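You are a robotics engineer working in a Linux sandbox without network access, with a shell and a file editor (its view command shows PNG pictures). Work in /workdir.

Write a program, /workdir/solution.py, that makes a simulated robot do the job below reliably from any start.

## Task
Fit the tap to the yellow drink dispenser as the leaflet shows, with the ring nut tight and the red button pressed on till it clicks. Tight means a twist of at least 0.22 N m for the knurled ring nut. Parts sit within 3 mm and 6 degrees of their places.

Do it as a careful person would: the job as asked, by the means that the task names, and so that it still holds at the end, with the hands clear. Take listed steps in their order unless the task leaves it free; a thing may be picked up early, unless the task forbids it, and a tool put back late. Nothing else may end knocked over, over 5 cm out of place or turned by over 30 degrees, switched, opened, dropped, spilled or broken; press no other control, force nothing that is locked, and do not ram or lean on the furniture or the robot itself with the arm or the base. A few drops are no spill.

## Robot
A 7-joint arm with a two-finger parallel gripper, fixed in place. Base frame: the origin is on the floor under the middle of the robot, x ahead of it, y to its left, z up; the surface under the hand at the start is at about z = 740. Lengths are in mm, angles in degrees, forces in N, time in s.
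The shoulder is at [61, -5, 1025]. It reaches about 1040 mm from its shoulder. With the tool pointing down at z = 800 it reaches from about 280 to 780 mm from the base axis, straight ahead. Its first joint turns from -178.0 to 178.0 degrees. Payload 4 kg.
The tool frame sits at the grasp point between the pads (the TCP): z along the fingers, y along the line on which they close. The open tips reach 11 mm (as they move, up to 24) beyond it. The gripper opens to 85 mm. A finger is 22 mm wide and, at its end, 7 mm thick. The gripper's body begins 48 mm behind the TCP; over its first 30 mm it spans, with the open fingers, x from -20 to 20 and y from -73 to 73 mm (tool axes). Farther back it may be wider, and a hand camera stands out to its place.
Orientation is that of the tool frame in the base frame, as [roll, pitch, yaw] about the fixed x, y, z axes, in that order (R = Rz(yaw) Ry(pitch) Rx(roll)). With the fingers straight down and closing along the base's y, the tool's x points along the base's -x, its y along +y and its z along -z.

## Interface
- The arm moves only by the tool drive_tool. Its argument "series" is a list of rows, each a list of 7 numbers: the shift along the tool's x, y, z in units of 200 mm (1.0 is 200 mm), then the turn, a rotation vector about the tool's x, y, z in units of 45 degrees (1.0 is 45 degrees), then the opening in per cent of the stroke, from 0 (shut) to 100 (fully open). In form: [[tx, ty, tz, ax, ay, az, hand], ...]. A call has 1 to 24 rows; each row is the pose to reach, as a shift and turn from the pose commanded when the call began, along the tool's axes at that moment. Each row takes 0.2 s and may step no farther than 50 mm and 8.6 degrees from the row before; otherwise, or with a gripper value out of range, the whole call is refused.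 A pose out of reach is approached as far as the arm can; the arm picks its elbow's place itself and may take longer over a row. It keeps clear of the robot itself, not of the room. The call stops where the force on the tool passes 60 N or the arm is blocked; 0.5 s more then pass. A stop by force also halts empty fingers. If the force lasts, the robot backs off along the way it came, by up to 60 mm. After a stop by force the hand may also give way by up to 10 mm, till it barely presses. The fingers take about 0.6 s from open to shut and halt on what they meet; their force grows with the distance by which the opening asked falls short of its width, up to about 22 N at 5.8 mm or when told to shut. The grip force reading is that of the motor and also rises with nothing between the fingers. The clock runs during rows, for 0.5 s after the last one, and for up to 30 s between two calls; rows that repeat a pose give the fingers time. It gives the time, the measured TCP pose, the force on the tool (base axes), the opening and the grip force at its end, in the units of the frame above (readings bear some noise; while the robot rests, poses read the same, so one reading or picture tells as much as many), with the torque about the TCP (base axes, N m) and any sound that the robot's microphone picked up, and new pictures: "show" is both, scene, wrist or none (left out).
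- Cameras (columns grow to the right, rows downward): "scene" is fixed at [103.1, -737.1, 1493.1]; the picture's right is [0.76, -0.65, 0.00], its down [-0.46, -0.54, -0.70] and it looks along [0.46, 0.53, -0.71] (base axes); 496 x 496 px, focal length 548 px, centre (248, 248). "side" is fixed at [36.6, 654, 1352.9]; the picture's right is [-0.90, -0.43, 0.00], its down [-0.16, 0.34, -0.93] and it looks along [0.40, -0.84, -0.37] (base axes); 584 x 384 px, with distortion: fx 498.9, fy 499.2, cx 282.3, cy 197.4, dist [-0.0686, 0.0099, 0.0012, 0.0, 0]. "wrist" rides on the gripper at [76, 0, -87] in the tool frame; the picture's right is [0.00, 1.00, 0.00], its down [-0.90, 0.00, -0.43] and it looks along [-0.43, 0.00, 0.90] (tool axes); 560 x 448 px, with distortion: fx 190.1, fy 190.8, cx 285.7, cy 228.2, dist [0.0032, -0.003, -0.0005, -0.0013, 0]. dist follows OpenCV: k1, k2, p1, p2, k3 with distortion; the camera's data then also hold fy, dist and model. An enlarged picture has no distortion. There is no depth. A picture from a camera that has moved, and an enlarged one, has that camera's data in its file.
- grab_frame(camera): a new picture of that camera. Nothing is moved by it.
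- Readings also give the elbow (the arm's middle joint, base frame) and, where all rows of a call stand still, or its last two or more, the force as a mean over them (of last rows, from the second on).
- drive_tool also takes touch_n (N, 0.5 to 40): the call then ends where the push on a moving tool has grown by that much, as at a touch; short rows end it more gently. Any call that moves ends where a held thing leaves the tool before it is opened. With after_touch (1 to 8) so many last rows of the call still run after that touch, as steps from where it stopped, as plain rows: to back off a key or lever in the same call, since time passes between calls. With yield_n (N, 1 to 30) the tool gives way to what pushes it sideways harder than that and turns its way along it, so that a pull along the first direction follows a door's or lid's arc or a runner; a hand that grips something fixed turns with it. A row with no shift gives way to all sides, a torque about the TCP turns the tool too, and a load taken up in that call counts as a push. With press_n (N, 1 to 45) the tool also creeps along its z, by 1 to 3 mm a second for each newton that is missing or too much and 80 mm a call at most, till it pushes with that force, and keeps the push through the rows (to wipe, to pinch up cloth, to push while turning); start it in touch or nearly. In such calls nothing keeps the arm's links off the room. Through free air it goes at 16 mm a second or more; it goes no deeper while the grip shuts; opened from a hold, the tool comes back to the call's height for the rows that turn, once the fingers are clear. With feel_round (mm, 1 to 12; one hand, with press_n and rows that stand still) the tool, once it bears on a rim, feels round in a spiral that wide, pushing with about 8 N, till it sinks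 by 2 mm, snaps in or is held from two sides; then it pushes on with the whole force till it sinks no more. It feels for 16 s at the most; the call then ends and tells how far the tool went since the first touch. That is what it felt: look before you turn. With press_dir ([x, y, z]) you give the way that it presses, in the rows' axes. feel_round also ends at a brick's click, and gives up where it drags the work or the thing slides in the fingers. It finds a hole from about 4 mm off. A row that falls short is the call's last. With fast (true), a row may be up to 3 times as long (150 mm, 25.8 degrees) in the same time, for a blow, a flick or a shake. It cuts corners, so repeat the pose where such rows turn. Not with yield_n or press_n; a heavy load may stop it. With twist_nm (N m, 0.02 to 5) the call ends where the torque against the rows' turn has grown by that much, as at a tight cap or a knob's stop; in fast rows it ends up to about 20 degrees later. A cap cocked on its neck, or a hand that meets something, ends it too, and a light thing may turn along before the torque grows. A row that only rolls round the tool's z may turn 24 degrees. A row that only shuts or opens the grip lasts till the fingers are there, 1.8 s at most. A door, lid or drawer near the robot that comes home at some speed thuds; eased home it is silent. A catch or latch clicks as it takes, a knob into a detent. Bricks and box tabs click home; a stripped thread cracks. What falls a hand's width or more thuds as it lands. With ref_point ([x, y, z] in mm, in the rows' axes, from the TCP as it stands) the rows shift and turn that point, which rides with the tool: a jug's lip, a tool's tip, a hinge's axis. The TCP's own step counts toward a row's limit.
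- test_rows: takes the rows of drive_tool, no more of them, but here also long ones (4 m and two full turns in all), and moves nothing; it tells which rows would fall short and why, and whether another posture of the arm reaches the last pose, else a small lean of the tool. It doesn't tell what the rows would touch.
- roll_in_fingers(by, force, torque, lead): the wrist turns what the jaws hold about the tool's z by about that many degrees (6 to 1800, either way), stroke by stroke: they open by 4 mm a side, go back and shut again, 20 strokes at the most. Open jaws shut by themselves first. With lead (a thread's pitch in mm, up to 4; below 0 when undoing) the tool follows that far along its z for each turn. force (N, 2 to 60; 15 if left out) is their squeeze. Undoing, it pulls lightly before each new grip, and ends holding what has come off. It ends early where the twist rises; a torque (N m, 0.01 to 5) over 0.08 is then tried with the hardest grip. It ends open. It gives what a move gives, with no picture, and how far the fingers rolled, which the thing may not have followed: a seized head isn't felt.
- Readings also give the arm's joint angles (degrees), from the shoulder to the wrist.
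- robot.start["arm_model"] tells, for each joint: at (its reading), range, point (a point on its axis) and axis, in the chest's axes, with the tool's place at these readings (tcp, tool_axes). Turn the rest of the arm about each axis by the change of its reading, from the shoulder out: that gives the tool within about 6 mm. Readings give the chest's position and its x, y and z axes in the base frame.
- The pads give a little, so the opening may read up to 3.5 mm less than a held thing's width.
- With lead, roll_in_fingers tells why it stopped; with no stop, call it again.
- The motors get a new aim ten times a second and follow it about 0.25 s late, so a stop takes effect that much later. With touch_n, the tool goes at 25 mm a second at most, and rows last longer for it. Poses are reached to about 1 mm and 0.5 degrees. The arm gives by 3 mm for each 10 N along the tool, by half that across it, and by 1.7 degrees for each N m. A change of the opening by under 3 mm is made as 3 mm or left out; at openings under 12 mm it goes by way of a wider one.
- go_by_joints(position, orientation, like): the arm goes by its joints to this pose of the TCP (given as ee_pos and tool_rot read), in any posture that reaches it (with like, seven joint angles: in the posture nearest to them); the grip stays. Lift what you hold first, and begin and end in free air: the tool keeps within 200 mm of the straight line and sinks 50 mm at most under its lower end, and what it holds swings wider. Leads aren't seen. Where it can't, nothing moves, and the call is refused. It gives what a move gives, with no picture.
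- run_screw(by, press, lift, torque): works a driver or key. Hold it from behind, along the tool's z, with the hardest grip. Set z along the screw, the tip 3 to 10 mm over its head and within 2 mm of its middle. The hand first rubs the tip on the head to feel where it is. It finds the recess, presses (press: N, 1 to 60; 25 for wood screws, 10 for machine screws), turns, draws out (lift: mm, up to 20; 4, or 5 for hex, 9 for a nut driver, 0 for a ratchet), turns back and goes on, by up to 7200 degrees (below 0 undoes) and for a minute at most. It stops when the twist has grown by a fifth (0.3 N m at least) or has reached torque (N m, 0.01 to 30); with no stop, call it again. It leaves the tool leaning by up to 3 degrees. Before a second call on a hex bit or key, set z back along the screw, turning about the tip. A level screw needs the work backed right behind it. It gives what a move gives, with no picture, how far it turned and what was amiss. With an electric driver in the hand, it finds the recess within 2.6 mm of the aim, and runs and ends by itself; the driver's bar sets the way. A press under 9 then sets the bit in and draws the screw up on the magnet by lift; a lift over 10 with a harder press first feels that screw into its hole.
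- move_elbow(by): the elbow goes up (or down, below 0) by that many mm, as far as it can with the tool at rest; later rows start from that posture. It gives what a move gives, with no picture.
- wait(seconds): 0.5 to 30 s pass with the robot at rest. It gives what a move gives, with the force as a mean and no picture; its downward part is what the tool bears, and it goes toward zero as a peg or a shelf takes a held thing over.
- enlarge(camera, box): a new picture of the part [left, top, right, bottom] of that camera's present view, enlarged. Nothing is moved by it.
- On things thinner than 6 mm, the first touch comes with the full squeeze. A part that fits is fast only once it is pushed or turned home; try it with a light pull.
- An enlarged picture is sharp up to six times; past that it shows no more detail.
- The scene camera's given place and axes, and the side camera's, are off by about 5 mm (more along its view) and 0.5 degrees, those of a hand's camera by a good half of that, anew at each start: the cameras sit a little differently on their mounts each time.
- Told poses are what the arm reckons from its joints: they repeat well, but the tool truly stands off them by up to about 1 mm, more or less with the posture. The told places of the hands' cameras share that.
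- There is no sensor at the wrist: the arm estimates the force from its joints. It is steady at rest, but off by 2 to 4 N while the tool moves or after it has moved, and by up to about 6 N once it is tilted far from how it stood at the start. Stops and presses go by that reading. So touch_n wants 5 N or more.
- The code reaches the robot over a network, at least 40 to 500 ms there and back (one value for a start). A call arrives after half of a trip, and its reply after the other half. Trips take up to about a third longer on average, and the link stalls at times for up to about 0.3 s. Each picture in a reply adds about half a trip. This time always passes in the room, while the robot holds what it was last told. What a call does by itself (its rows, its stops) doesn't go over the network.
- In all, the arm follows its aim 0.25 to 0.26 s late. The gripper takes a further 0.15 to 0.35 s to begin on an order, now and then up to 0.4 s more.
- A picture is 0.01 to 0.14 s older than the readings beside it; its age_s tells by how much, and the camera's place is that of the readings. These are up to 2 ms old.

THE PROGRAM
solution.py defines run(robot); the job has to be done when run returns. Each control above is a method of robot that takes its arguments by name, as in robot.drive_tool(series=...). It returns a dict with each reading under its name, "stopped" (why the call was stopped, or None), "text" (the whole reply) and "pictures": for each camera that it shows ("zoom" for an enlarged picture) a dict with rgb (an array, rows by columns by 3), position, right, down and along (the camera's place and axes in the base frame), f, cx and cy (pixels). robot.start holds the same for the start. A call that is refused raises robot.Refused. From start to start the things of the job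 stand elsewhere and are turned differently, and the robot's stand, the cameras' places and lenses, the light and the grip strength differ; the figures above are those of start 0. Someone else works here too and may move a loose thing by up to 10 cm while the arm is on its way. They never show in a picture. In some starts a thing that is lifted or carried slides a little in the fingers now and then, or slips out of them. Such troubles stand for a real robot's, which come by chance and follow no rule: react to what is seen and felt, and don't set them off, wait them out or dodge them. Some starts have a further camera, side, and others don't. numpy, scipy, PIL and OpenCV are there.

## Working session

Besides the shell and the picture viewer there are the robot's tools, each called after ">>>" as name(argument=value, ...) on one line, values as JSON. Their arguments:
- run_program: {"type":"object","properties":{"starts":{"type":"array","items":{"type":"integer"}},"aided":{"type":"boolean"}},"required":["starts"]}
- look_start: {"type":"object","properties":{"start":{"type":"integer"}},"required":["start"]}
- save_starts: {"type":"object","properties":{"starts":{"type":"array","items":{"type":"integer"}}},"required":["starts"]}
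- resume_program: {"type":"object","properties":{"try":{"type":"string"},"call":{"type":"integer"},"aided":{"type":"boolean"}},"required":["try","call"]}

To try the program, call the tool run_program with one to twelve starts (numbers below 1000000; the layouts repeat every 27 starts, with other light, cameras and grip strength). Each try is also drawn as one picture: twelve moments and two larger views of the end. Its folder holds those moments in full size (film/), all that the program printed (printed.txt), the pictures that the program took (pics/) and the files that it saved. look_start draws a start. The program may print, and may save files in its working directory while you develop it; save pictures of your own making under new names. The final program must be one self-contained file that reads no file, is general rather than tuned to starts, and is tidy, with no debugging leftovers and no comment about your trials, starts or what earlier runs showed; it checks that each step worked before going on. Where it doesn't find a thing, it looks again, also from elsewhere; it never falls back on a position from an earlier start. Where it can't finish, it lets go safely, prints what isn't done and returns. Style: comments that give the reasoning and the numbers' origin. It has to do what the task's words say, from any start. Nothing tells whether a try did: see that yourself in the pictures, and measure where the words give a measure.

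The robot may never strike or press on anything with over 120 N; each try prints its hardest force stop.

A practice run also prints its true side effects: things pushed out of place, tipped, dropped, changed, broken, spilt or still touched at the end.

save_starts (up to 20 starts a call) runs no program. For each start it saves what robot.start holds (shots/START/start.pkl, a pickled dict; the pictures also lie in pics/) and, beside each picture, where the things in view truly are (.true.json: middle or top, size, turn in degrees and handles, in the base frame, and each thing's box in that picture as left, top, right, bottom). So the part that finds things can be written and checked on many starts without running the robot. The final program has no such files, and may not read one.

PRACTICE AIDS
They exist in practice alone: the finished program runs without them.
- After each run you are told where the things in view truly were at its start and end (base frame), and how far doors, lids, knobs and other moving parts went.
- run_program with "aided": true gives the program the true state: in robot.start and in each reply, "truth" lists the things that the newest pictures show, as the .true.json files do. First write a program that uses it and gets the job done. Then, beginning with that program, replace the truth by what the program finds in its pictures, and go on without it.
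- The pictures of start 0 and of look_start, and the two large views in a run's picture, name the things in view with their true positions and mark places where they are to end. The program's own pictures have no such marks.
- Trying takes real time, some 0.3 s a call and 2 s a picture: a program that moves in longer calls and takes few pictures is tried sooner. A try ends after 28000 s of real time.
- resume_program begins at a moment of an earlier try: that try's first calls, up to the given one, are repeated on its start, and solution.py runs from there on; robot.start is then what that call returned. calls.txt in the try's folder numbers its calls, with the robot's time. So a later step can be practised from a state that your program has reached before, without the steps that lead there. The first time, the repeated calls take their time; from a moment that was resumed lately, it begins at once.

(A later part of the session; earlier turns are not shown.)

View /workdir/runs/042_start0/film.png

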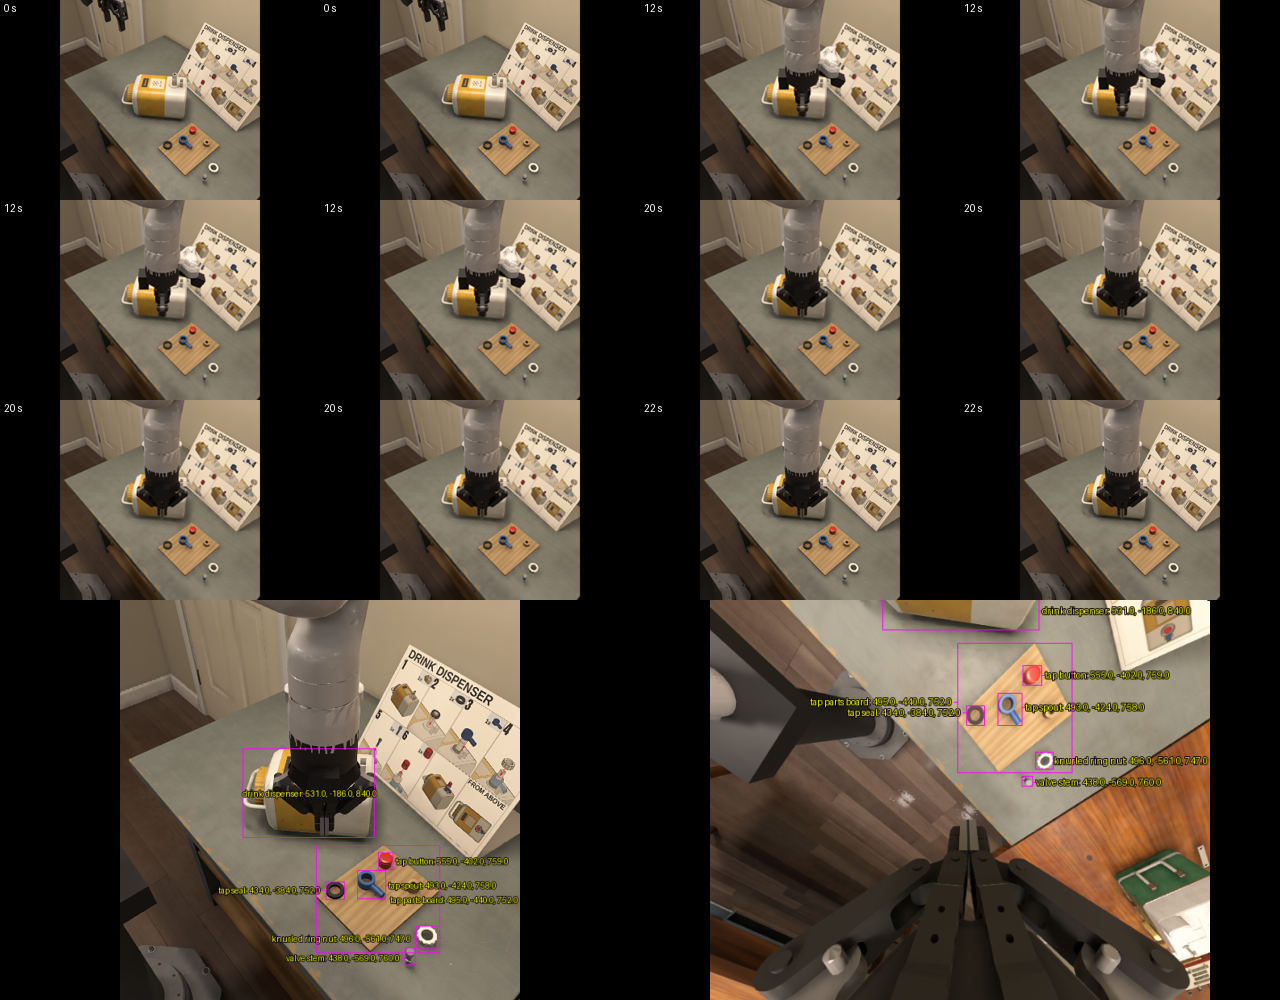

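```bash
cd /workdir && sh tools/build.sh && wc -l solution.py src/*.py && cat src/10_head.py src/20_shapes.py
```

```text
1547 solution.py
  1547 solution.py
    77 src/10_head.py
   165 src/20_shapes.py
   150 src/30_view.py
   198 src/40_arm.py
   370 src/50_bench.py
   587 src/60_job.py
  3094 total
"""Fit the tap to the drink dispenser, in the leaflet's order: seal, spout, ring nut, stem, button.

Every part is a turned shape of known size, so it is found and measured by matching its outline to the edges
in enlarged pictures of the hand camera: on the table, again in the fingers, and once more on the dispenser.
Lengths are in mm, angles in degrees, and a pose is a pair (place, 3x3 axes).
"""
from dataclasses import dataclass
from itertools import islice, product

import cv2
import numpy as np
from scipy.ndimage import map_coordinates, maximum_filter
from scipy.optimize import least_squares, minimize
from scipy.spatial.transform import Rotation

X, Y, Z = np.eye(3)


class Trouble(Exception):
    """A step cannot be finished."""


def unit(v):
    return v / np.linalg.norm(v, axis=-1, keepdims=True)


def turn(vector):
    """The rotation by a rotation vector in degrees."""
    return Rotation.from_rotvec(vector, degrees=True).as_matrix()


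def turn_from(a, b):
    """The rotation vector that takes the axes a to the axes b."""
    return Rotation.from_matrix(b @ a.T).as_rotvec(degrees=True)


def placed(pose, points):
    """Points given in a frame that stands at this pose."""
    return points @ pose[1].T + pose[0]


def joined(frame, pose):
    """A pose given in a frame, as seen from outside that frame."""
    return placed(frame, pose[0]), frame[1] @ pose[1]


def inverse(pose):
    return -pose[0] @ pose[1], pose[1].T


def raised(pose, height):
    return pose[0] + Z * height, pose[1]


def wrap(angle):
    return (angle + 180) % 360 - 180


def heading(v):
    return np.degrees(np.arctan2(v[1], v[0]))


def level(angle):
    """The level unit vector with this heading."""
    return turn(Z * angle) @ X


def between(a, b):
    return np.degrees(np.arccos(np.clip(unit(a) @ unit(b), -1, 1)))


def swing(a, b):
    """The shortest rotation vector that takes direction a to direction b."""
    axis = np.cross(a, b)
    return axis / (np.linalg.norm(axis) + 1e-12) * between(a, b)


# ---------------------------------------------------------------------------------------------------- shapes

class Lathe:
    """A turned solid, from the corners (radius, height) of its section, set at a pose in a shape's frame."""
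    CELL = 0.1

    def __init__(self, corners, place=(0, 0, 0), axes=np.eye(3), blunt=(), side_on=None):
        self.corners = np.array(corners, float)
        self.place, self.axes = np.array(place, float), axes
        self.blunt, self.side_on = blunt, side_on or blunt  # corners that show no edge, seen end on and side on
        self.low = np.array([0, self.corners[:, 1].min() - 1])
        cells = np.round((self.corners - self.low) / self.CELL).astype(np.int32)
        section = np.zeros(cells.max(0)[::-1] + 10, np.uint8)
        cv2.fillPoly(section, [cells], 1)
        # Shrunk a little, so that a point on the surface is not hidden by that same surface.
        self.section = cv2.erode(section, np.ones((5, 5), np.uint8)) > 0

    def moved(self, height):
        return Lathe(self.corners, self.place + Z * height, self.axes, self.blunt, self.side_on)

    def holds(self, points):
        q = (points - self.place) @ self.axes
        rows, columns = self.section.shape
        r = np.minimum(np.hypot(q[..., 0], q[..., 1]) / self.CELL + 0.5, columns - 1).astype(int)
        h = np.clip((q[..., 2] - self.low[1]) / self.CELL + 0.5, 0, rows - 1).astype(int)
        return self.section[h, r]

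    @staticmethod
    def circle(r, h, gap):
        a = np.linspace(0, 2 * np.pi, max(12, int(2 * np.pi * r / gap)), endpoint=False)
        return np.c_[r * np.cos(a), r * np.sin(a), h + 0 * a], np.c_[-np.sin(a), np.cos(a), 0 * a]

    def sides(self):
        return zip(self.corners, np.roll(self.corners, -1, axis=0))

    def edges(self, eye, gap):
        """Points on the rims and on the walls' contours as seen from eye, with the direction of their line."""
        eye = (eye - self.place) @ self.axes
        blunt = self.side_on if 55 < between(eye, Z) < 125 else self.blunt
        lines = [self.circle(r, h, gap) for k, (r, h) in enumerate(self.corners) if r > 0 and k not in blunt]
        for (r0, h0), (r1, h1) in self.sides():
            if r0 == r1 and h1 > h0 + 2 and np.hypot(*eye[:2]) > r0 > 0:
                h = np.arange(h0 + gap / 2, h1, gap)
                for side in (-1, 1):
                    a = np.arctan2(eye[1], eye[0]) + side * np.arccos(r0 / np.hypot(*eye[:2]))
                    lines.append((np.c_[r0 * np.cos(a) + 0 * h, r0 * np.sin(a) + 0 * h, h], np.tile(Z, (len(h), 1))))
        points, directions = (np.vstack(part) for part in zip(*lines))
        return points @ self.axes.T + self.place, directions @ self.axes.T

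    def skin(self, gap):
        """Points spread over the surface, with their outward normals."""
        rings = []
        for a, b in self.sides():
            count, (dr, dh) = int(np.linalg.norm(b - a) / gap + 0.5), unit(b - a)
            for k in range(count if a[0] + b[0] > 0 else 0):
                points, tangents = self.circle(*(a + (b - a) * (k + 0.5) / count), gap)
                rings.append((points, np.cross(tangents, Z) * dh - Z * dr))
        points, normals = (np.vstack(part) for part in zip(*rings))
        return points @ self.axes.T + self.place, normals @ self.axes.T


class Shape:
    """One or more turned solids. Its z is the axis, with z = 0 at its underside."""
    RAY = np.geomspace(0.3, 90, 70)  # distances at which a line of sight is tried

    def __init__(self, *solids, hidden_by=()):
        self.solids, self.hidden_by = solids, tuple(hidden_by)
        self.points, self.normals = (np.vstack(part) for part in zip(*(s.skin(2.0) for s in solids)))
        self.middle = (self.points.min(0) + self.points.max(0)) / 2

    def visible(self, points, eye):
        rays = points[:, None] + unit(eye - points)[:, None] * self.RAY[:, None]
        return ~np.any([s.holds(rays).any(1) for s in self.solids + self.hidden_by], axis=0)

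    def outline(self, pose, view, gap):
        """The edge points that this view sees, with their directions, in the shape's own frame."""
        eye = np.linalg.solve(pose[1], view.eye - pose[0])
        points, directions = (np.vstack(part) for part in zip(*(s.edges(eye, gap) for s in self.solids)))
        keep = self.visible(points, eye) & view.sees(placed(pose, points))
        return points[keep], directions[keep]

    def colour(self, pose, view):
        """The median colour of the surfaces that face the camera."""
        eye = np.linalg.solve(pose[1], view.eye - pose[0])
        points = self.points[self.normals @ unit(eye) > 0.6]
        points = placed(pose, points[self.visible(points, eye)])
        points = points[view.sees(points)]
        return np.median(view.sample(view.rgb, points), axis=0) + 1 if len(points) else np.ones(3)


def ring(inner, outer, height, bevel=0.8):
    """A ring with bevelled edges. Of the lower bevels only the ends of the walls can be seen."""
    return Lathe([(inner + bevel, 0), (outer - bevel, 0), (outer, bevel), (outer, height - bevel),
                  (outer - bevel, height), (inner + bevel, height), (inner, height - bevel), (inner, bevel)])


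# All sizes were measured on the parts, in enlarged pictures from several sides.
SEAL = Shape(ring(10.6, 18, 8))
SPOUT = Shape(ring(10.6, 17, 20),
              Lathe([(4.5, 16), (6.5, 16), (6.5, 44.3), (5.8, 45), (4.5, 45)], (0, 0, 10), turn(Y * 90), blunt=(0, 1)))
# The nut's 12 knurls reach out to 18 mm; between them no round edge shows.
NUT = Shape(Lathe([(11.4, 0), (16.5, 0), (17.3, 1), (17.3, 13), (16.5, 14), (11.4, 14), (10.55, 13.1), (10.55, 0.9)],
                  blunt=(2, 3)))
# The stem's spring, from 7 to 24 mm, has no straight contour; a slight taper leaves that out.
STEM = Shape(Lathe([(0, 0), (3.4, 0), (4.8, 2), (4.8, 7), (4.7, 24.3), (4.3, 24.3), (4.3, 30), (7.5, 30), (7.5, 38.9),
                    (6.6, 40), (0, 40)], blunt=(3, 4, 6), side_on=(2, 4, 6, 8)))
BUTTON = Shape(Lathe([(9.5, 0), (13.5, 0), (13.5, 17), (13.2, 17.3), (13.2, 21.3), (8, 22.7), (0, 23), (0, 18),
                      (9.5, 18)], blunt=(3, 5, 8)))
HOLDER = Shape(ring(5.5, 12.5, 16, bevel=0.7))  # the wooden socket on the parts board
# The dispenser's threaded stub, with z = 0 at its top. The dispenser's own top is 56 below.
STUB = Shape(Lathe([(5.55, -56), (22.5, -56), (21.1, -53), (10.2, -53), (10.2, -17.6), (8.55, -16.4), (8.55, -0.8),
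                    (7.9, 0), (6.75, 0), (5.55, -1.2)], blunt=(0,)))
# The dispenser, from the top of its stub, with x toward the ribs that take the spout's nozzle.
DECK, FLOOR = -56, -200  # its upper face, and the table
BAND = (-145, -32)  # the yellow band's ends
RIBS = np.array([[(23, 8, DECK), (35, 14, -32)], [(23, -14, DECK), (35, -8, -32)]])
DISPENSER = np.array([[(-172, -62, FLOOR), (50, 62, DECK)],  # the body is two boxes, for its rounded edges
                      [(-172, -72, FLOOR + 10), (52, 72, DECK - 10)],
                      [(-224, -58, FLOOR), (-172, 58, DECK - 22)], *RIBS])  # cap and handle
BOARD = 8  # the parts board's thickness


@dataclass(eq=False)
class Part:
    name: str
    shape: Shape
    tints: str
    width: float  # across the grip
    band: tuple = (0, 0)  # the heights, over its underside, between which the pads can bear on it
    hold: float = 0  # how far the fingertips must stay over its underside for it to be fitted
    seat: float = 0  # its underside's height from the stub's top when it is home
    entry: float = 0  # the same when it first meets the stub, or the stem's head
    squeeze: float = 0  # the opening that is asked to hold it
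    reversible: bool = False  # whether it fits either way up
    likeness: float = 0.52  # the least score that counts as seeing it; chance gives 0.3 to 0.4
    falls: tuple = (20, 40, 90)  # the tilts near which it may come to rest after a fall
    core: Shape = None  # its round body, if that isn't all of it

    def __post_init__(self):
        self.core = self.core or self.shape

    def foot(self, pose):
        """The height of its lowest point."""
        return placed(pose, self.shape.points)[:, 2].min()

    def middle(self, pose):
        return placed(pose, self.core.middle)

    def turned_over(self, pose):
        return placed(pose, 2 * self.core.middle), pose[1] @ turn(X * 180)


# The seats follow from the stack: the stub's shoulder, 8 mm of seal, 20 of spout. The stem's head rests on the
# stub's top, and the 18 mm deep button on that head.
# The seal is held lightly: a full grip flattens it to 25 mm, and then it won't pass the thread.
SEAL_PART = Part('seal', SEAL, 'black', 36, (1.8, 6.2), hold=1.2, seat=-53, squeeze=31.5, reversible=True)
SPOUT_PART = Part('spout', SPOUT, 'blue', 34, (3, 17), hold=5, seat=-45, reversible=True, core=Shape(SPOUT.solids[0]))
NUT_PART = Part('ring nut', NUT, 'plain', 36, (2, 12), hold=3.5, seat=-25)
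STEM_PART = Part('valve stem', STEM, 'plain or black', 15, (31, 38), hold=32.5, seat=-30, likeness=0.42,
                 falls=(85, 180))
BUTTON_PART = Part('button', BUTTON, 'red', 27, (2, 16), hold=8.5, seat=-8, entry=10, falls=(90, 180))
PARTS = SEAL_PART, SPOUT_PART, NUT_PART, STEM_PART, BUTTON_PART
HOLDER_PART = Part('holder', HOLDER, 'wood', 26)
```

```bash
cd /workdir && cat src/30_view.py
```

```text
# ---------------------------------------------------------------------------------------------------- pictures

class View:
    """A picture with its camera. mount is the camera's error: a shift and a turn along its own axes."""

    def __init__(self, picture, mount=np.zeros(6), blockers=()):
        self.rgb = picture['rgb'].astype(np.float32)
        self.size = np.array(self.rgb.shape[1::-1])
        self.focal = np.array([picture['f'], picture.get('fy', picture['f'])])
        self.centre = np.array([picture['cx'], picture['cy']])
        axes = np.array([picture['right'], picture['down'], picture['along']]).T
        self.told = np.array(picture['position']), Rotation.from_matrix(axes).as_matrix()
        self.remount(mount)
        self.fields = {}
        self.free = np.ones(self.rgb.shape[:2], np.uint8)
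        for corners in blockers:  # convex bodies in front of everything else: the fingers
            cv2.fillConvexPoly(self.free, cv2.convexHull(self.project(corners).astype(np.int32)), 0)

    def remount(self, mount):
        place, axes = self.told
        self.eye, self.axes = place + axes @ mount[:3], axes @ turn(mount[3:])

    def project(self, points):
        v = (points - self.eye) @ self.axes
        return self.centre + self.focal * v[..., :2] / np.maximum(v[..., 2:], 1)

    def at_height(self, pixels, z):
        """Where the rays through these pixels come down to the height z."""
        pixels = np.asarray(pixels, float)
        rays = np.concatenate([(pixels - self.centre) / self.focal, np.ones_like(pixels[..., :1])], -1) @ self.axes.T
        return self.eye + rays * (z - self.eye[2]) / np.minimum(rays[..., 2:], -0.05)

    def scale(self, point):
        """Pixels for each mm at this point."""
        return self.focal[0] / max((point - self.eye) @ self.axes[:, 2], 20)

    def sees(self, points):
        pixels = self.project(points)
        inside = np.all((pixels > 2) & (pixels < self.size - 3), axis=-1)
        u, v = np.clip(pixels, 0, self.size - 1).astype(int).T
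        return inside & (self.free[v, u] > 0)

    def sample(self, image, points):
        u, v = np.clip(self.project(points) + 0.5, 0, self.size - 1).astype(int).T
        return image[v, u]

    def field(self, blur, sharp=False):
        """Each pixel's edge as a vector at twice the gradient's angle, so that either polarity counts alike
        and clutter averages to nothing. Its length saturates at 1, or, if sharp, peaks on the very edge."""
        key = round(blur, 1), sharp
        if key not in self.fields:
            # The logarithm makes an edge count by its contrast, in shade as in light.
            image = cv2.GaussianBlur(np.log(self.rgb + 20), (0, 0), key[0])
            gx, gy = (cv2.Scharr(image, -1, *d) * (key[0] + 0.7) / 32 for d in ((1, 0), (0, 1)))
            xx, yy, xy = (gx * gx).mean(2), (gy * gy).mean(2), (gx * gy).mean(2)
            power = xx + yy
            floor = 3 * np.median(power) + 0.012 ** 2  # well above this camera's grain
            divisor = (power + floor) ** (0.75 if sharp else 1)
            self.fields[key] = np.dstack([(xx - yy) / divisor, 2 * xy / divisor]).astype(np.float32)
        return self.fields[key]

    def normals(self, points, directions):
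        """The pixels of edge points, and the field that an edge through each of them would have."""
        pixels = self.project(points)
        tx, ty = (self.project(points + 0.1 * directions) - pixels).T
        return pixels, np.c_[ty * ty - tx * tx, -2 * tx * ty] / (tx * tx + ty * ty + 1e-9)[:, None]

    def agreement(self, outline, pose, blur, sharp=False):
        """How well an outline at this pose lies on edges: 1 at best, 0 by chance."""
        if len(outline[0]) < 10:
            return 0.0
        pixels, wanted = self.normals(placed(pose, outline[0]), outline[1] @ pose[1].T)
        field = self.field(blur, sharp)
        values = sum(map_coordinates(field[..., k], pixels.T[::-1], order=1) * wanted[:, k] for k in (0, 1))
        # Any straight edge matches an outline's long lines, so the short ones across them have to show as well.
        across = values[wanted @ wanted.mean(0) < 0]
        return values.mean() if sharp or not len(across) else min(values.mean(), across.mean() + 0.25)


def sweep(view, shape, axes, z, near=None, within=np.inf, count=1, blur=0.3):
    """The best (score, pose) of a shape with these axes and its origin at the height z, anywhere in the view."""
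    width, height = view.size
    # Within a tile the changing line of sight shifts the shape's top and foot by 1 mm at most.
    tile = int(np.clip(4 * view.focal[0] / np.ptp(shape.points @ axes[2]), 60, 140))
    scores = np.full((height, width), -1, np.float32)
    lift = axes @ shape.middle
    places = view.at_height(np.dstack(np.meshgrid(np.arange(width), np.arange(height))), z + lift[2]) - lift
    allowed = np.linalg.norm(places[..., :2] - (0 if near is None else near[:2]), axis=-1) <= within
    field = view.field(max(0.7, blur * view.scale(places[height // 2, width // 2])))
    field = np.pad(field * view.free[..., None], ((height, height), (height, height), (0, 0)))
    for top in range(0, height, tile):
        for left in range(0, width, tile):
            rows, columns = np.nonzero(allowed[top:top + tile, left:left + tile])
            if not len(rows):
                continue
            low = np.array([left + columns.min(), top + rows.min()])
            high = np.array([left + columns.max(), top + rows.max()]) + 1
            middle = (low + high) // 2
            place = places[middle[1], middle[0]]
            eye = np.linalg.solve(axes, view.eye - place)
            points, directions = (np.vstack(p) for p in zip(*(s.edges(eye, 1.5) for s in shape.solids)))
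            keep = shape.visible(points, eye)
            at, wanted = view.normals(points[keep] @ axes.T + place, directions[keep] @ axes.T)
            at = np.round(at - middle).astype(int)
            reach = np.abs(at).max(initial=0)
            if view.scale(place) < 0.5 or not 0 < reach <= height:
                continue
            kernel = np.zeros((2 * reach + 1, 2 * reach + 1, 2), np.float32)
            np.add.at(kernel, (at[:, 1] + reach, at[:, 0] + reach), wanted / len(at))
            (u0, v0), (u1, v1) = low + height - reach, high + height + reach
            scores[low[1]:high[1], low[0]:high[0]] = cv2.matchTemplate(field[v0:v1, u0:u1], kernel, cv2.TM_CCORR)
    scores[~allowed] = -1
    peaks = np.argwhere((scores == maximum_filter(scores, 15)) & (scores > 0))
    peaks = sorted(peaks, key=lambda p: -scores[p[0], p[1]])[:count]
    return [(float(scores[v, u]), (places[v, u], axes)) for v, u in peaks]


def best_of(found):
    """The best of several (score, pose)."""
    return max(found, key=lambda f: f[0], default=(0, None))


def fit(views, shape, pose, shifts, turns=(), blurs=(0.6, 0.3, 0.13)):
    """Move a pose till the shape's outline lies on the edges, from coarse to fine; gives (score, pose).

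    shifts and turns are the ways in which it may move (vectors in mm, rotation vectors in degrees), each as
    long as it takes to move the outline by about 1 mm. blurs are in mm."""
    ways = np.array([np.r_[s, 0, 0, 0] for s in shifts] + [np.r_[0, 0, 0, t] for t in turns])

    def moved(amounts):
        change = amounts @ ways
        axes = turn(change[3:]) @ pose[1] if len(turns) else pose[1]
        return pose[0] + (pose[1] - axes) @ shape.middle + change[:3], axes

    for blur in blurs:
        seen = [(v, shape.outline(pose, v, 1.0), max(0.7, blur * v.scale(pose[0]))) for v in views]
        simplex = np.vstack([np.zeros(len(ways)), np.eye(len(ways)) * blur])
        best = minimize(lambda a: -sum(v.agreement(outline, moved(a), b, True) for v, outline, b in seen), simplex[0],
                        method='Nelder-Mead', options=dict(initial_simplex=simplex, xatol=0.01, fatol=1, maxfev=400))
        pose = moved(best.x)
    return float(np.mean([v.agreement(outline, pose, b) for v, outline, b in seen])), pose


def free_shifts(view, point):
    """Shifts across the line of sight and along it; the latter shows only in the size, so it is longer."""
    ray = unit(point - view.eye)
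    across = unit(np.cross(ray, view.axes[:, 1]))
    return across, np.cross(ray, across), 6 * ray
```

```bash
cd /workdir && cat src/40_arm.py src/50_bench.py
```

```text
# ---------------------------------------------------------------------------------------------------- the arm

def tip(opening):
    """How far the fingertips reach beyond the TCP. They swing on an arc; measured by touching the table."""
    return np.interp(opening, (15, 27, 36, 50, 65, 85), (23.9, 23.5, 22.7, 20.3, 17.7, 11))


def hand_boxes(opening):
    """The hand as boxes [low corner, high corner] in the tool frame: pads, links and palm, then wrist and camera."""
    y, z = opening / 2, tip(opening)
    finger = np.array([[(-11, y, z - 38), (11, y + 7.5, z)], [(-15, y, -50), (15, y + 32, z - 36)]])
    body = [[(-20, -73, -90), (20, 73, -48)], [(-46, -46, -320), (46, 46, -68)], [(40, -28, -125), (104, 28, -66)]]
    return np.concatenate([finger, np.sort(finger * [1, -1, 1], axis=1), body])


def corners(box):
    return np.array([(x, y, z) for x in box[:, 0] for y in box[:, 1] for z in box[:, 2]])


def box_skin(box):
    """Points about 8 mm apart on a box's faces."""
    points = np.stack(np.meshgrid(*(np.linspace(a, b, int((b - a) / 8) + 2) for a, b in box.T)), -1).reshape(-1, 3)
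    return points[np.any((points == box[0]) | (points == box[1]), axis=1)]


def box_gap(pose, boxes, points):
    """How far boxes that stand at this pose stay from these points; below 0 if they would meet them."""
    local = (points - pose[0]) @ pose[1]
    gaps = np.array([np.maximum(low - local, local - high) for low, high in boxes])
    return (np.linalg.norm(np.maximum(gaps, 0), axis=2) + np.minimum(gaps.max(2), 0)).min(initial=100)


def pointing_down(yaw):
    """The tool's axes with the fingers straight down and the camera on the side of this heading."""
    return turn(Z * yaw) @ np.diag([1.0, -1, -1])


class Arm:
    """The arm with its hand and hand camera."""
    CAMERA = np.array([76.0, 0, -87])  # the camera's told place in the tool frame
    UPPER, FORE, WRIST = 420.8, 314.5, 309.5  # from shoulder to elbow, to wrist, to TCP, by the arm's model
    REACH = 724  # the wrist gets 735 from the shoulder; the rest keeps the elbow bent
    BEND = 112  # the wrist bends by 117 at most
    TWIST = 158  # the last joint ends at 175, and close to that the tool drifts off its line

    def __init__(self, robot):
        self.robot, start = robot, robot.start
        self.shoulder = np.array(start['chest position']) + np.array(start['arm_model']['point'][0]) * [1, 1, 0]
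        self.drift = np.zeros(3)  # the camera's told place is steadier than the TCP's, so it corrects that
        self.mount = np.zeros(6)
        self.opening, self.clicked = 85, False
        self.read(start)
        self.aim = self.pose
        self.lens = View(start['pictures']['wrist'])
        self.camera_axes = self.pose[1].T @ self.lens.axes

    def read(self, reply):
        self.reply = reply
        self.pose = (np.array(reply['ee_pos']) + self.drift,
                     Rotation.from_euler('xyz', reply['tool_rot'], degrees=True).as_matrix())
        self.width, self.grip_force = reply['gripper_width'], reply['grasp_force']
        self.clicked |= any(line.startswith('heard') and ('snap' in line or 'click' in line)
                            for line in reply['text'].splitlines())

    def polar(self, pose):
        """A pose as the arm meets it: azimuth, radius, height, the last joint's twist, and two angles of lean."""
        away = pose[0] - self.shoulder
        axes = turn(-Z * heading(away)) @ pose[1]
        lean = swing(-Z, axes[:, 2])
        return np.array([heading(away), np.hypot(*away[:2]), pose[0][2], heading(turn(-lean) @ axes[:, 0]), *lean[:2]])

    def posture(self, pose):
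        """For this pose, with the elbow up: the wrist's place from the shoulder, and the forearm's direction."""
        wrist = pose[0] - self.WRIST * pose[1][:, 2] - self.shoulder
        distance = np.linalg.norm(wrist)
        dip = np.arccos(np.clip((distance ** 2 + self.FORE ** 2 - self.UPPER ** 2) / (2 * distance * self.FORE), -1, 1))
        return wrist, turn(unit(np.cross(Z, wrist)) * np.degrees(dip)) @ wrist

    def reaches(self, pose):
        wrist, forearm = self.posture(pose)
        return np.linalg.norm(wrist) <= self.REACH and between(forearm, pose[1][:, 2]) <= self.BEND

    def suits(self, pose):
        """Whether the arm can take this pose with its elbow up and every joint short of its end."""
        (x, _, z), (wrist, forearm) = pose[1].T, self.posture(pose)
        hinge = unit(np.cross(forearm, z))
        last = heading([x @ np.cross(z, hinge), x @ hinge])
        # The elbow is folded fully at 243, and the wrist has to bend downward, or the forearm would flip over.
        return (np.linalg.norm(wrist) > 270 and self.reaches(pose) and hinge @ unit(np.cross(Z, wrist)) > 0.1
                and max(abs(last), abs(self.polar(pose)[3])) <= self.TWIST)

    def comes_down_to(self, pose, height):
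        """Whether the arm can come straight down to this pose from this height."""
        over = self.from_polar(*self.polar(raised(pose, height - pose[0][2])))
        return self.suits(pose) and self.reaches(raised(pose, 20)) and self.suits(over)

    def from_polar(self, azimuth, radius, z, twist, sideways=0, inward=0):
        """The pose with these figures. If it is out of reach the fingers lean outward, which draws the wrist in."""
        place = self.shoulder * [1, 1, 0] + radius * level(azimuth) + Z * z
        for extra in np.arange(0, 40, 0.5):
            pose = place, turn(Z * azimuth) @ turn([sideways, inward - extra, 0]) @ pointing_down(twist)
            if self.reaches(pose):
                break
        return pose

    def leg(self, start, goal, step):
        """Poses from start to goal, round the base and never through the last joint's end."""
        a, b = self.polar(start), self.polar(goal)
        count = 1
        while count < 300:
            path = [start] + [self.from_polar(*(a + (b - a) * k / count)) for k in range(1, count + 1)]
            # A row may turn by 8.6 degrees at most.
            excess = max(max(np.linalg.norm(q[0] - p[0]) / step, np.linalg.norm(turn_from(p[1], q[1])) / 8.3)
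                         for p, q in zip(path, path[1:]))
            if excess <= 1:
                return path[1:]
            count = int(np.ceil(count * excess))
        raise Trouble('a place is out of reach')

    def move(self, *goals, step=45, **options):
        """Go through these poses. False if something stopped the tool on the way."""
        path = [self.aim]
        for goal in goals:
            path += self.leg(path[-1], goal, step)
        path = path[1:] + path[-1:]  # a last row at rest lets the arm catch up
        for first in range(0, len(path), 20):  # 20 rows stay under half a turn
            poses = path[first:first + 20]
            place, axes = self.aim
            rows = [[*(p - place) @ axes / 200, *turn_from(axes, a) @ axes / 45, self.opening / 0.85] for p, a in poses]
            self.read(self.robot.drive_tool(series=np.array(rows).tolist(), **options))
            if self.reply['stopped'] or 'out of reach' in self.reply['text']:
                self.aim = self.pose
                return False
            self.aim = poses[-1]
        return True

    def shift(self, vector, **options):
        return self.move((self.aim[0] + vector, self.aim[1]), **options)

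    def settle(self, goal):
        """The joints stick by about half a millimetre, so go on until the readings agree."""
        for _ in range(4):
            if not self.move(goal):
                break
            # What the robot aims at isn't told, so part of each miss is put down to that.
            miss, tilt = self.pose[0] - goal[0], turn_from(goal[1], self.pose[1])
            self.aim = goal[0] + 0.5 * miss, turn(0.5 * tilt) @ goal[1]
            if np.linalg.norm(miss[:2]) < 0.4 and abs(miss[2]) < 0.8:
                break

    def feel(self, goal, force=6, step=3):
        """Go gently toward a pose. True if the tool met something on the way."""
        return not self.move(goal, step=step, touch_n=force)

    def travel(self, goal, height):
        """Up to this height, across, and down to the goal. False if something stopped the tool."""
        ends = [(np.array([*p[:2], max(p[2], height)]), axes) for p, axes in (self.aim, goal)]
        return self.move(*ends, goal)

    def grip(self, opening):
        self.opening = opening
        self.read(self.robot.drive_tool(series=[[0, 0, 0, 0, 0, 0, opening / 0.85]] * 2))

    def unfold(self, goal):
        """Go to a pose with the elbow up and the forearm untwisted, so that the last joint reads the twist."""
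        self.shift(Z * max(0, goal[0][2] - self.aim[0][2]))
        azimuth, _, _, twist = self.polar(goal)[:4]
        try:
            self.read(self.robot.go_by_joints(
                position=goal[0].tolist(), like=[azimuth, 15, 0, 80, 0, 85, twist],
                orientation=Rotation.from_matrix(goal[1]).as_euler('xyz', degrees=True).tolist()))
            self.aim = self.pose
        except self.robot.Refused:
            self.move(goal)

    def look(self, point, span, blockers=()):
        """An enlarged view round a point, span mm wide there. Things behind the blockers are left out."""
        place, axes = self.pose
        lens = self.lens
        lens.eye, lens.axes = place + axes @ self.CAMERA, axes @ self.camera_axes
        half = np.clip(span * lens.scale(point) / lens.size[0], 1 / 6, 1) * lens.size / 2
        middle = np.clip(lens.project(point), half, lens.size - half)
        box = np.round(np.r_[middle - half, middle + half]).astype(int).tolist()
        picture = self.robot.enlarge(camera='wrist', box=box)['pictures']['zoom']
        change = picture['position'] - lens.eye
        self.drift = self.drift + change
        self.pose, self.aim = (place + change, axes), (self.aim[0] + change, self.aim[1])
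        fingers = [placed(self.pose, corners(box)) for box in hand_boxes(self.width)[:5]]
        return View(picture, self.mount, fingers + list(blockers))

    def above(self, point, z, twist=0, back=40):
        """A pose at the height z for a look at this point, which then lies back mm from the TCP toward the camera."""
        axes = pointing_down(heading(point - self.shoulder) + twist)
        azimuth, radius, _, twist = self.polar((point - back * axes[:, 0], axes))[:4]
        # Nearer than 300 the arm meets itself; farther than 640 the hand would come over the leaflet.
        return self.from_polar(azimuth, np.clip(radius, 300, 640), z, twist)


# ---------------------------------------------------------------------------------------------------- the bench

def yellowness(view):
    """About 0.42 on the dispenser's band, under 0.3 on wood and near 0.1 on white."""
    r, g, b = np.moveaxis(cv2.GaussianBlur(view.rgb, (0, 0), 1.2), 2, 0)
    return (g - b) / (r + 15) * (r > g)


def yellow_middle(view, z):
    """The middle of the yellow band, taken to be at the height z, or None."""
    yellow = yellowness(view)
    points = view.at_height(np.argwhere(yellow > max(0.3, 0.75 * np.percentile(yellow, 99.7)))[:, ::-1], z)
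    if len(points) < 100:
        return None
    # The leaflet's drawings are yellow too, but small.
    middle = np.median(points, axis=0)
    points = points[np.linalg.norm(points - middle, axis=1) < 140]
    return points.mean(0) if len(points) > 1500 * view.scale(middle) ** 2 else None


def band_side(view, top):
    """How much yellower the band is than the white round a stub at top, and the stub's pose that shows it."""
    band = np.array([(x, y, DECK) for x in range(BAND[0] + 5, BAND[1], 4) for y in (-52, -46, -40, 40, 46, 52)])
    white = np.array([(x, y, DECK) for x in range(BAND[1] + 2, 44, 4) for y in range(-52, 53, 8)])
    yellow = yellowness(view)
    poses = [(top, turn(Z * yaw)) for yaw in range(0, 360, 2)]
    return best_of([(view.sample(yellow, placed(p, band)).mean() - view.sample(yellow, placed(p, white)).mean(), p)
                    for p in poses])


class Bench:
    """What is known of the table: the dispenser, the parts on it, and the loose things."""

    def __init__(self, arm):
        self.arm = arm
        self.top = 740 - FLOOR  # the stub's height; a guess until it has been touched
        self.stub = None  # the pose of its top, with x toward the ribs
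        self.fitted = {}  # the height, from that top, of each part that is on
        self.loose = {}  # the pose of each loose thing
        self.upset = set()  # the parts that need not stand upright any more
        self.leads = []  # places where the part that is wanted only seemed to be
        self.white = np.ones(3)  # what the hand camera makes of white

    @property
    def safe(self):
        """A height at which the hand passes over the tap with the stem, the longest part, hanging from it."""
        return self.top + 88

    # The dispenser

    def tap_solids(self):
        return [*STUB.solids, *(s.moved(height) for part, height in self.fitted.items() for s in part.shape.solids)]

    def tap_points(self):
        return placed(self.stub, Shape(*self.tap_solids()).points)

    def find_dispenser(self):
        """Find the yellow band, first with the scene camera and else from above, then the stub next to it."""
        arm = self.arm
        seen = yellow_middle(View(arm.robot.grab_frame(camera='scene')['pictures']['scene']), self.top - 80)
        spots = [arm.shoulder * [1, 1, 0] + 520 * level(azimuth) for azimuth in (-45, 0, 45, -90, 90)]
        tap = Shape(*(solid for solid in self.tap_solids() if solid.axes[2, 2] == 1))  # no nozzle
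        for spot in ([] if seen is None else [seen]) + spots:
            spot[2] = self.top + DECK
            arm.unfold(arm.above(spot, self.top + 180))
            band = yellow_middle(arm.look(spot, 900), spot[2])
            if band is None:
                continue
            arm.move(arm.above(band, self.top + 180))
            view = arm.look(band, 440)
            found = []
            for score, (place, _) in sweep(view, tap, np.eye(3), self.top, band, 160, count=8):
                contrast, pose = band_side(view, place)
                found.append((score + 2 * contrast, pose))
            for _, self.stub in sorted(found, key=lambda f: -f[0])[:2]:
                if self.measure_stub(arm.look(self.stub[0], 130), within=10):
                    return
        raise Trouble('the dispenser is not to be seen')

    def measure_stub(self, view, within=6):
        """Bring the stub's pose up to date from this view. False if it isn't near where it was."""
        tap = Shape(*self.tap_solids())
        # The fitted parts help to find the stub, but they have play on it, so the stub alone is measured.
        bare = tap if STEM_PART in self.fitted else Shape(tap.solids[0], hidden_by=tap.solids[1:])
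        score, pose = best_of([fit([view], bare, start, (X, Y), blurs=(0.3, 0.13))
                               for _, start in sweep(view, tap, self.stub[1], self.top, self.stub[0], within)])
< truncated lines 285-311 >
...   """Where a view shows the bare stub's top, along the camera's own axes, or None."""
        place, axes = self.stub
        # So long as the camera's error isn't known, the stub may seem 10 mm too high or too low.
        starts = [start for off in (-7, 0, 7) for _, start in sweep(view, STUB, axes, self.top + off, place, 14)]
        shifts = free_shifts(view, place)
        score, pose = best_of([fit([view], STUB, start, shifts, blurs=(0.3, 0.13)) for start in starts])
        return (pose[0] - view.eye) @ view.axes if score > 0.45 else None

    def touch_stub(self):
        """Pictures can't tell a low camera from a high stub, so the shut fingers feel its height. False if gone."""
        arm = self.arm
        arm.opening = 60
        arm.move((self.stub[0] + Z * 45, pointing_down(heading(self.stub[0] - arm.shoulder))))
        view = arm.look(self.stub[0] - Z * 15, 110)
        sight = self.sight(view)
        if sight is None:
            return False
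        place = np.array([*placed((view.eye, view.axes), sight)[:2], self.top])
        arm.grip(0)
        touched = arm.feel((place + Z * 10, arm.aim[1]))
        if touched:
            self.top = place[2] = arm.pose[0][2] - tip(0)
            self.stub = place, self.stub[1]
        arm.move((place + Z * 42, arm.aim[1]))
        arm.grip(60)
        return touched

    def calibrate(self):
        """Find how the hand camera truly sits: from every side it must show the stub in one and the same place.

        False if it doesn't, as when the dispenser is moved meanwhile."""
        arm, place, views = self.arm, self.stub[0], []
        # Twist of the hand, and the stub's place from the TCP: where parts are held, where the stub is
        # measured later, and far off, which tells a turn of the camera from a shift.
        for twist, ahead, below in ((0, 0, 42), (120, 0, 42), (60, 62, 48), (0, 40, 170), (-60, 62, 48), (-120, 0, 42)):
            axes = pointing_down(heading(place - arm.shoulder) + twist)
            arm.move((place - axes @ (ahead, 0, below), axes))
            views.append(arm.look(place - Z * 15, 90))

        def misses(unknowns):
            """In units of their scatter: 0.3 mm across the view, and 0.3 % along it, where sights are 0.5 % long."""
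            rows = []
            for view, sight in sights:
                view.remount(unknowns[:6])
                due = (np.array([*unknowns[6:], self.top]) - view.eye) @ view.axes
                ratio = due[2] / sight[2]
                rows.append([*(due - sight * ratio)[:2] / 0.3, (ratio - 0.995) / 0.003])
            return np.array(rows)

        best = np.r_[arm.mount, place[:2]]
        for _ in range(2):
            sights = [(view, sight) for view in views if (sight := self.sight(view)) is not None]
            if len(sights) < 5:
                return False
            # The mount is told to about 4 mm and 0.3 degrees.
            best = least_squares(lambda guess: np.r_[misses(guess).ravel(), guess[:3] / 4, guess[3:6] / 0.3],
                                 best, loss='soft_l1', f_scale=2).x
            if np.sum(np.abs(misses(best)).max(1) < 5) < 5:
                return False
        arm.mount, self.stub = best[:6], (np.array([*best[6:], self.top]), self.stub[1])
        deck = np.array([(x, y, DECK) for x in range(-24, 40, 4) for y in (-36, -30, 30, 36)])
        colours = np.vstack([view.sample(view.rgb, placed(self.stub, deck)) for view in views])
        colours = colours[colours.max(1) <= min(245, np.median(colours.max(1)))]  # glare has no colour
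        self.white = np.median(colours / colours[:, 1:2], axis=0) if len(colours) else self.white
        return self.measure_stub(arm.look(self.stub[0] - Z * 20, 130), within=2)

    # The loose things

    def obstacles(self, but):
        """Points on all that is known to stand on the table, but one part."""
        loose = [placed(pose, part.shape.points[::4]) for part, pose in self.loose.items() if part is not but]
        return np.vstack([placed(self.stub, box_skin(box)) for box in DISPENSER] + [self.tap_points()[::4]] + loose)

    def board_points(self, view, point):
        """Points on the wooden board near this point."""
        grid = np.array([(point[0] + x, point[1] + y, self.top + FLOOR + BOARD)
                         for x in range(-45, 46, 3) for y in range(-45, 46, 3)])
        grid = grid[view.sees(grid)]
        r, g, b = (view.sample(cv2.blur(view.rgb, (5, 5)), grid) / self.white).T
        return grid[(r > 1.3 * b) & (r < 1.6 * g)]

    def on_deck(self, point):
        return point[2] > self.top + DECK - 30

    def levels(self, point):
        """The heights of what a part near this point may rest on: the dispenser, or the table and the board."""
        return self.top + np.array([DECK] if self.on_deck(point) else [FLOOR, FLOOR + BOARD])

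    def look_down(self, point, span):
        """A view round a point, without what the dispenser and its tap hide there."""
        boxes = [box for box in DISPENSER if self.top + box[1, 2] > self.levels(point)[0] + 5]
        return self.arm.look(point, span, [placed(self.stub, corners(box)) for box in boxes] + [self.tap_points()])

    def tint(self, colour, view):
        """The name of a colour. The exposure changes from view to view, so darkness is judged within the view."""
        r, g, b = colour / self.white
        if r > 1.6 * g:
            return 'red'
        if b > 1.45 * r:
            return 'blue'
        if g < 0.55 * np.median(view.rgb[..., 1][view.free > 0]):
            return 'black'
        return 'wood' if r > 1.25 * b else 'plain'

    def aim_nozzle(self, view, pose):
        """A spout's pose, turned about its axis till the nozzle is blue and the strips beside it are not.

        Edges alone would be misled by the stripe of glare along the nozzle."""
        def blueness(points):
            r, _, b = (view.sample(view.rgb, points) / self.white + 5).T
            return np.mean(np.where(view.sees(points), np.clip(np.log(b / r), 0, 0.5), 0.25))

        def match(turned):
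            line = placed(turned, np.array([(x, 0, 10) for x in range(26, 44)]))
            aside = unit(np.cross(turned[1][:, 0], line[9] - view.eye))
            inside, outside = (np.vstack([line + aside * y, line - aside * y]) for y in (5, 8.5))
            return 2 * blueness(inside) - blueness(outside)

        return max([(pose[0], pose[1] @ turn(Z * spin)) for spin in range(0, 360, 2)], key=match)

    def candidates(self, view, part, tilt, near, within, but):
        """Rough poses, the likeliest first, where a part at this tilt shows its outline and its colour."""
        # Neighbouring attitudes are 12 degrees apart, which is 4 mm at a part's end; the blur bridges that.
        count = max(1, round(30 * np.sin(np.radians(tilt))))
        blur, found = 0.6 if count > 1 else 0.4, []
        for yaw in np.arange(count) * 360 / count:
            axes = turn(Z * yaw) @ turn(Y * tilt)
            z = self.levels(near).mean() - (part.core.points @ axes[2]).min()
            for _, pose in sweep(view, part.core, axes, z, near - axes @ part.core.middle, within, 5, blur):
                outline = part.core.outline(pose, view, 1.5)
                found.append((view.agreement(outline, pose, max(0.7, blur * view.scale(near))), pose))
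        # Seen from above, the holes of other parts pass for the colourless ones.
        others = [*but] + [other.middle(pose) for other, pose in self.loose.items()
                           if 'plain' in part.tints and other not in (part, STEM_PART, HOLDER_PART)]
        for score, pose in sorted(found, key=lambda f: -f[0])[:60]:
            pixel, scale = view.project(part.middle(pose)), view.scale(pose[0])
            if (score > 0.25 and all(np.linalg.norm(pixel - view.project(other)) > 14 * scale for other in others)
                    and view.sees(placed(pose, part.core.points)).mean() > 0.75
                    and self.tint(part.core.colour(pose, view), view) in part.tints):
                yield self.aim_nozzle(view, pose) if part is SPOUT_PART else pose

    def rest(self, views, part, pose, z):
        """The best (score, pose) of a part that is seen near this pose, keeps its tilt, and rests at the height z."""
        ray = part.middle(pose) - views[0].eye
        start = pose[0] + ray * (z - part.foot(pose)) / ray[2], pose[1]
        turns = [Z * 2.5] * bool(part is SPOUT_PART or abs(pose[1][2, 2]) < 0.999)
        return fit(views, part.shape, start, (X, Y), turns, blurs=(1.0, 0.5, 0.25, 0.13))

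    def prop(self, views, part, pose):
        """The best (score, pose) of a part that is seen near this pose and may lean on something."""
        score, pose = fit(views, part.shape, pose, (X, Y, Z * 2), [pose[1][:, k] * 4 for k in (0, 1)], (1.0, 0.5, 0.25))
        if part.reversible and pose[1][2, 2] < 0:
            pose = part.turned_over(pose)
        if part is not SPOUT_PART:
            pose = pose[0], turn(Z * heading(pose[1][:, 2])) @ turn(Y * between(pose[1][:, 2], Z))  # with a level y
        return score - 0.05, pose  # with more freedom anything fits a little better

    def spot(self, views, part, point, within=np.inf, but=()):
        """The pose of a part in views round this point, or None. It takes two views to tell how far a part leans."""
        found, levels = [], self.levels(point)[-1:] if part is HOLDER_PART else self.levels(point)
        for tilt in (0,) + part.falls * (part in self.upset):
            score, pose = best_of([self.rest(views, part, pose, z) for view in views
                                   for pose in islice(self.candidates(view, part, tilt, point, within, but), 3)
                                   for z in levels])
            found.append((score - 0.02 * (tilt > 0), pose))
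            if pose and tilt and len(views) > 1:
                found.append(self.prop(views, part, pose))
        score, pose = best_of(found)
        return pose if score > part.likeness + 0.06 * (part not in self.upset) else None

    def follow(self, view, part):
        """The pose of a part in a close view, if it still lies as it did within 15 mm of where it was, or None.

        From so near its size also tells the board from the table, more surely than two far views do."""
        place, axes = pose = self.loose[part]
        starts = sweep(view, part.core, axes, place[2], place, 15, count=2, blur=0.5)
        heights = {round(z, 1) for z in (part.foot(pose), *self.levels(place))}
        score, pose = best_of([self.rest([view], part, start, z) for _, start in starts for z in heights])
        return pose if score > part.likeness else None

    def take_stock(self, view, point, but=None):
        """Note the loose things in a view round this point. One that isn't seen is still avoided where it was."""
        for part in (SPOUT_PART, BUTTON_PART, SEAL_PART, NUT_PART, HOLDER_PART, STEM_PART):
            if part in self.fitted or part is but:
                continue
            known = part.middle(self.loose[part]) if part in self.loose else None
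            pose = self.spot([view], part, known, 15) if known is not None and view.sees(known[None])[0] else None
            pose = pose or self.spot([view], part, point)
            if pose:
                self.loose[part] = pose

    def look_over(self, point, aside=0, span=340):
        """A view round this point. It is aslant, since from straight above the lamp glares on the parts and the stem
        is a mere disc, and it is from the side away from what would hide things, or aside from that."""
        arm = self.arm
        hider = self.stub[0] if self.on_deck(point) else placed(self.stub, -85 * X)
        away = wrap(heading(point - hider) - heading(point - arm.shoulder))
        arm.opening = 85
        arm.travel(arm.above(point, self.safe + 12, np.clip(away, -110, 110) + aside, back=-70), self.safe)
        return self.look_down(point, span)

    def spots(self):
        """Points whose views together cover the table within reach."""
        arm = self.arm
        azimuth = heading(self.stub[0] - arm.shoulder)
        return [arm.shoulder * [1, 1, 0] + radius * level(azimuth + np.degrees(along / radius)) + Z * (self.top + FLOOR)
                for radius in (450, 680) for along in range(-570, 571, 190)]

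    def survey(self):
        """Look over the table, outward from what has been found, until every part has been seen."""
        spots = self.spots()
        while spots and any(part not in self.loose for part in PARTS):
            middle = np.mean([self.stub[0]] + [pose[0] for pose in self.loose.values()], axis=0)
            spot = spots.pop(np.argmin([np.linalg.norm(spot - middle) for spot in spots]))
            self.take_stock(self.look_over(spot), spot)

    def confirm(self, part, pose):
        """Measure a part that seems to be at this pose from two sides, and note it. False if it isn't there.

        A drawing on the leaflet, or a chance likeness, doesn't fit both views at once."""
        point = part.middle(pose)
        views = [self.look_over(point, aside, 150) for aside in range(-45, 46, 45 if part in self.upset else 90)]
        found = self.spot([v for v in views if v.sees(placed(pose, part.core.points)).mean() > 0.5], part, point, 25)
        if found:
            # The nut looks the same either way up, so which way it lies is kept from what was known.
            inverted = part is NUT_PART and between(found[1][:, 2], pose[1][:, 2]) > 120
            # Whatever else was noted in this very place was a mistake.
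            self.loose = {other: at for other, at in self.loose.items()
                          if np.linalg.norm(other.middle(at) - part.middle(found)) > 15}
            self.loose[part] = part.turned_over(found) if inverted else found
        return bool(found)

    def search(self, part, near):
        """Make sure of a part's place. If it isn't where it was, look for it outward from there or from this point.

        False if it is nowhere to be seen."""
        known = self.loose.pop(part, None)
        if known and self.confirm(part, known):
            return True
        near = part.middle(known) if known else near
        self.upset.add(part)
        deck = placed(self.stub, np.array([(-30, -30, DECK), (-30, 30, DECK)]))  # the tap hides a strip from each side
        below = np.array([*near[:2], self.top + FLOOR])
        spots = sorted([*deck, below, *self.spots()], key=lambda spot: np.linalg.norm(spot - near))
        for aside in (0, 40):
            for spot in spots:
                view = self.look_over(spot, aside)
                for _ in range(3):
                    pose = self.spot([view], part, spot, but=self.leads)
                    if not pose:
                        break
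                    if self.confirm(part, pose):
                        return True
                    self.leads.append(part.middle(pose))
            self.leads = []
        return False
```

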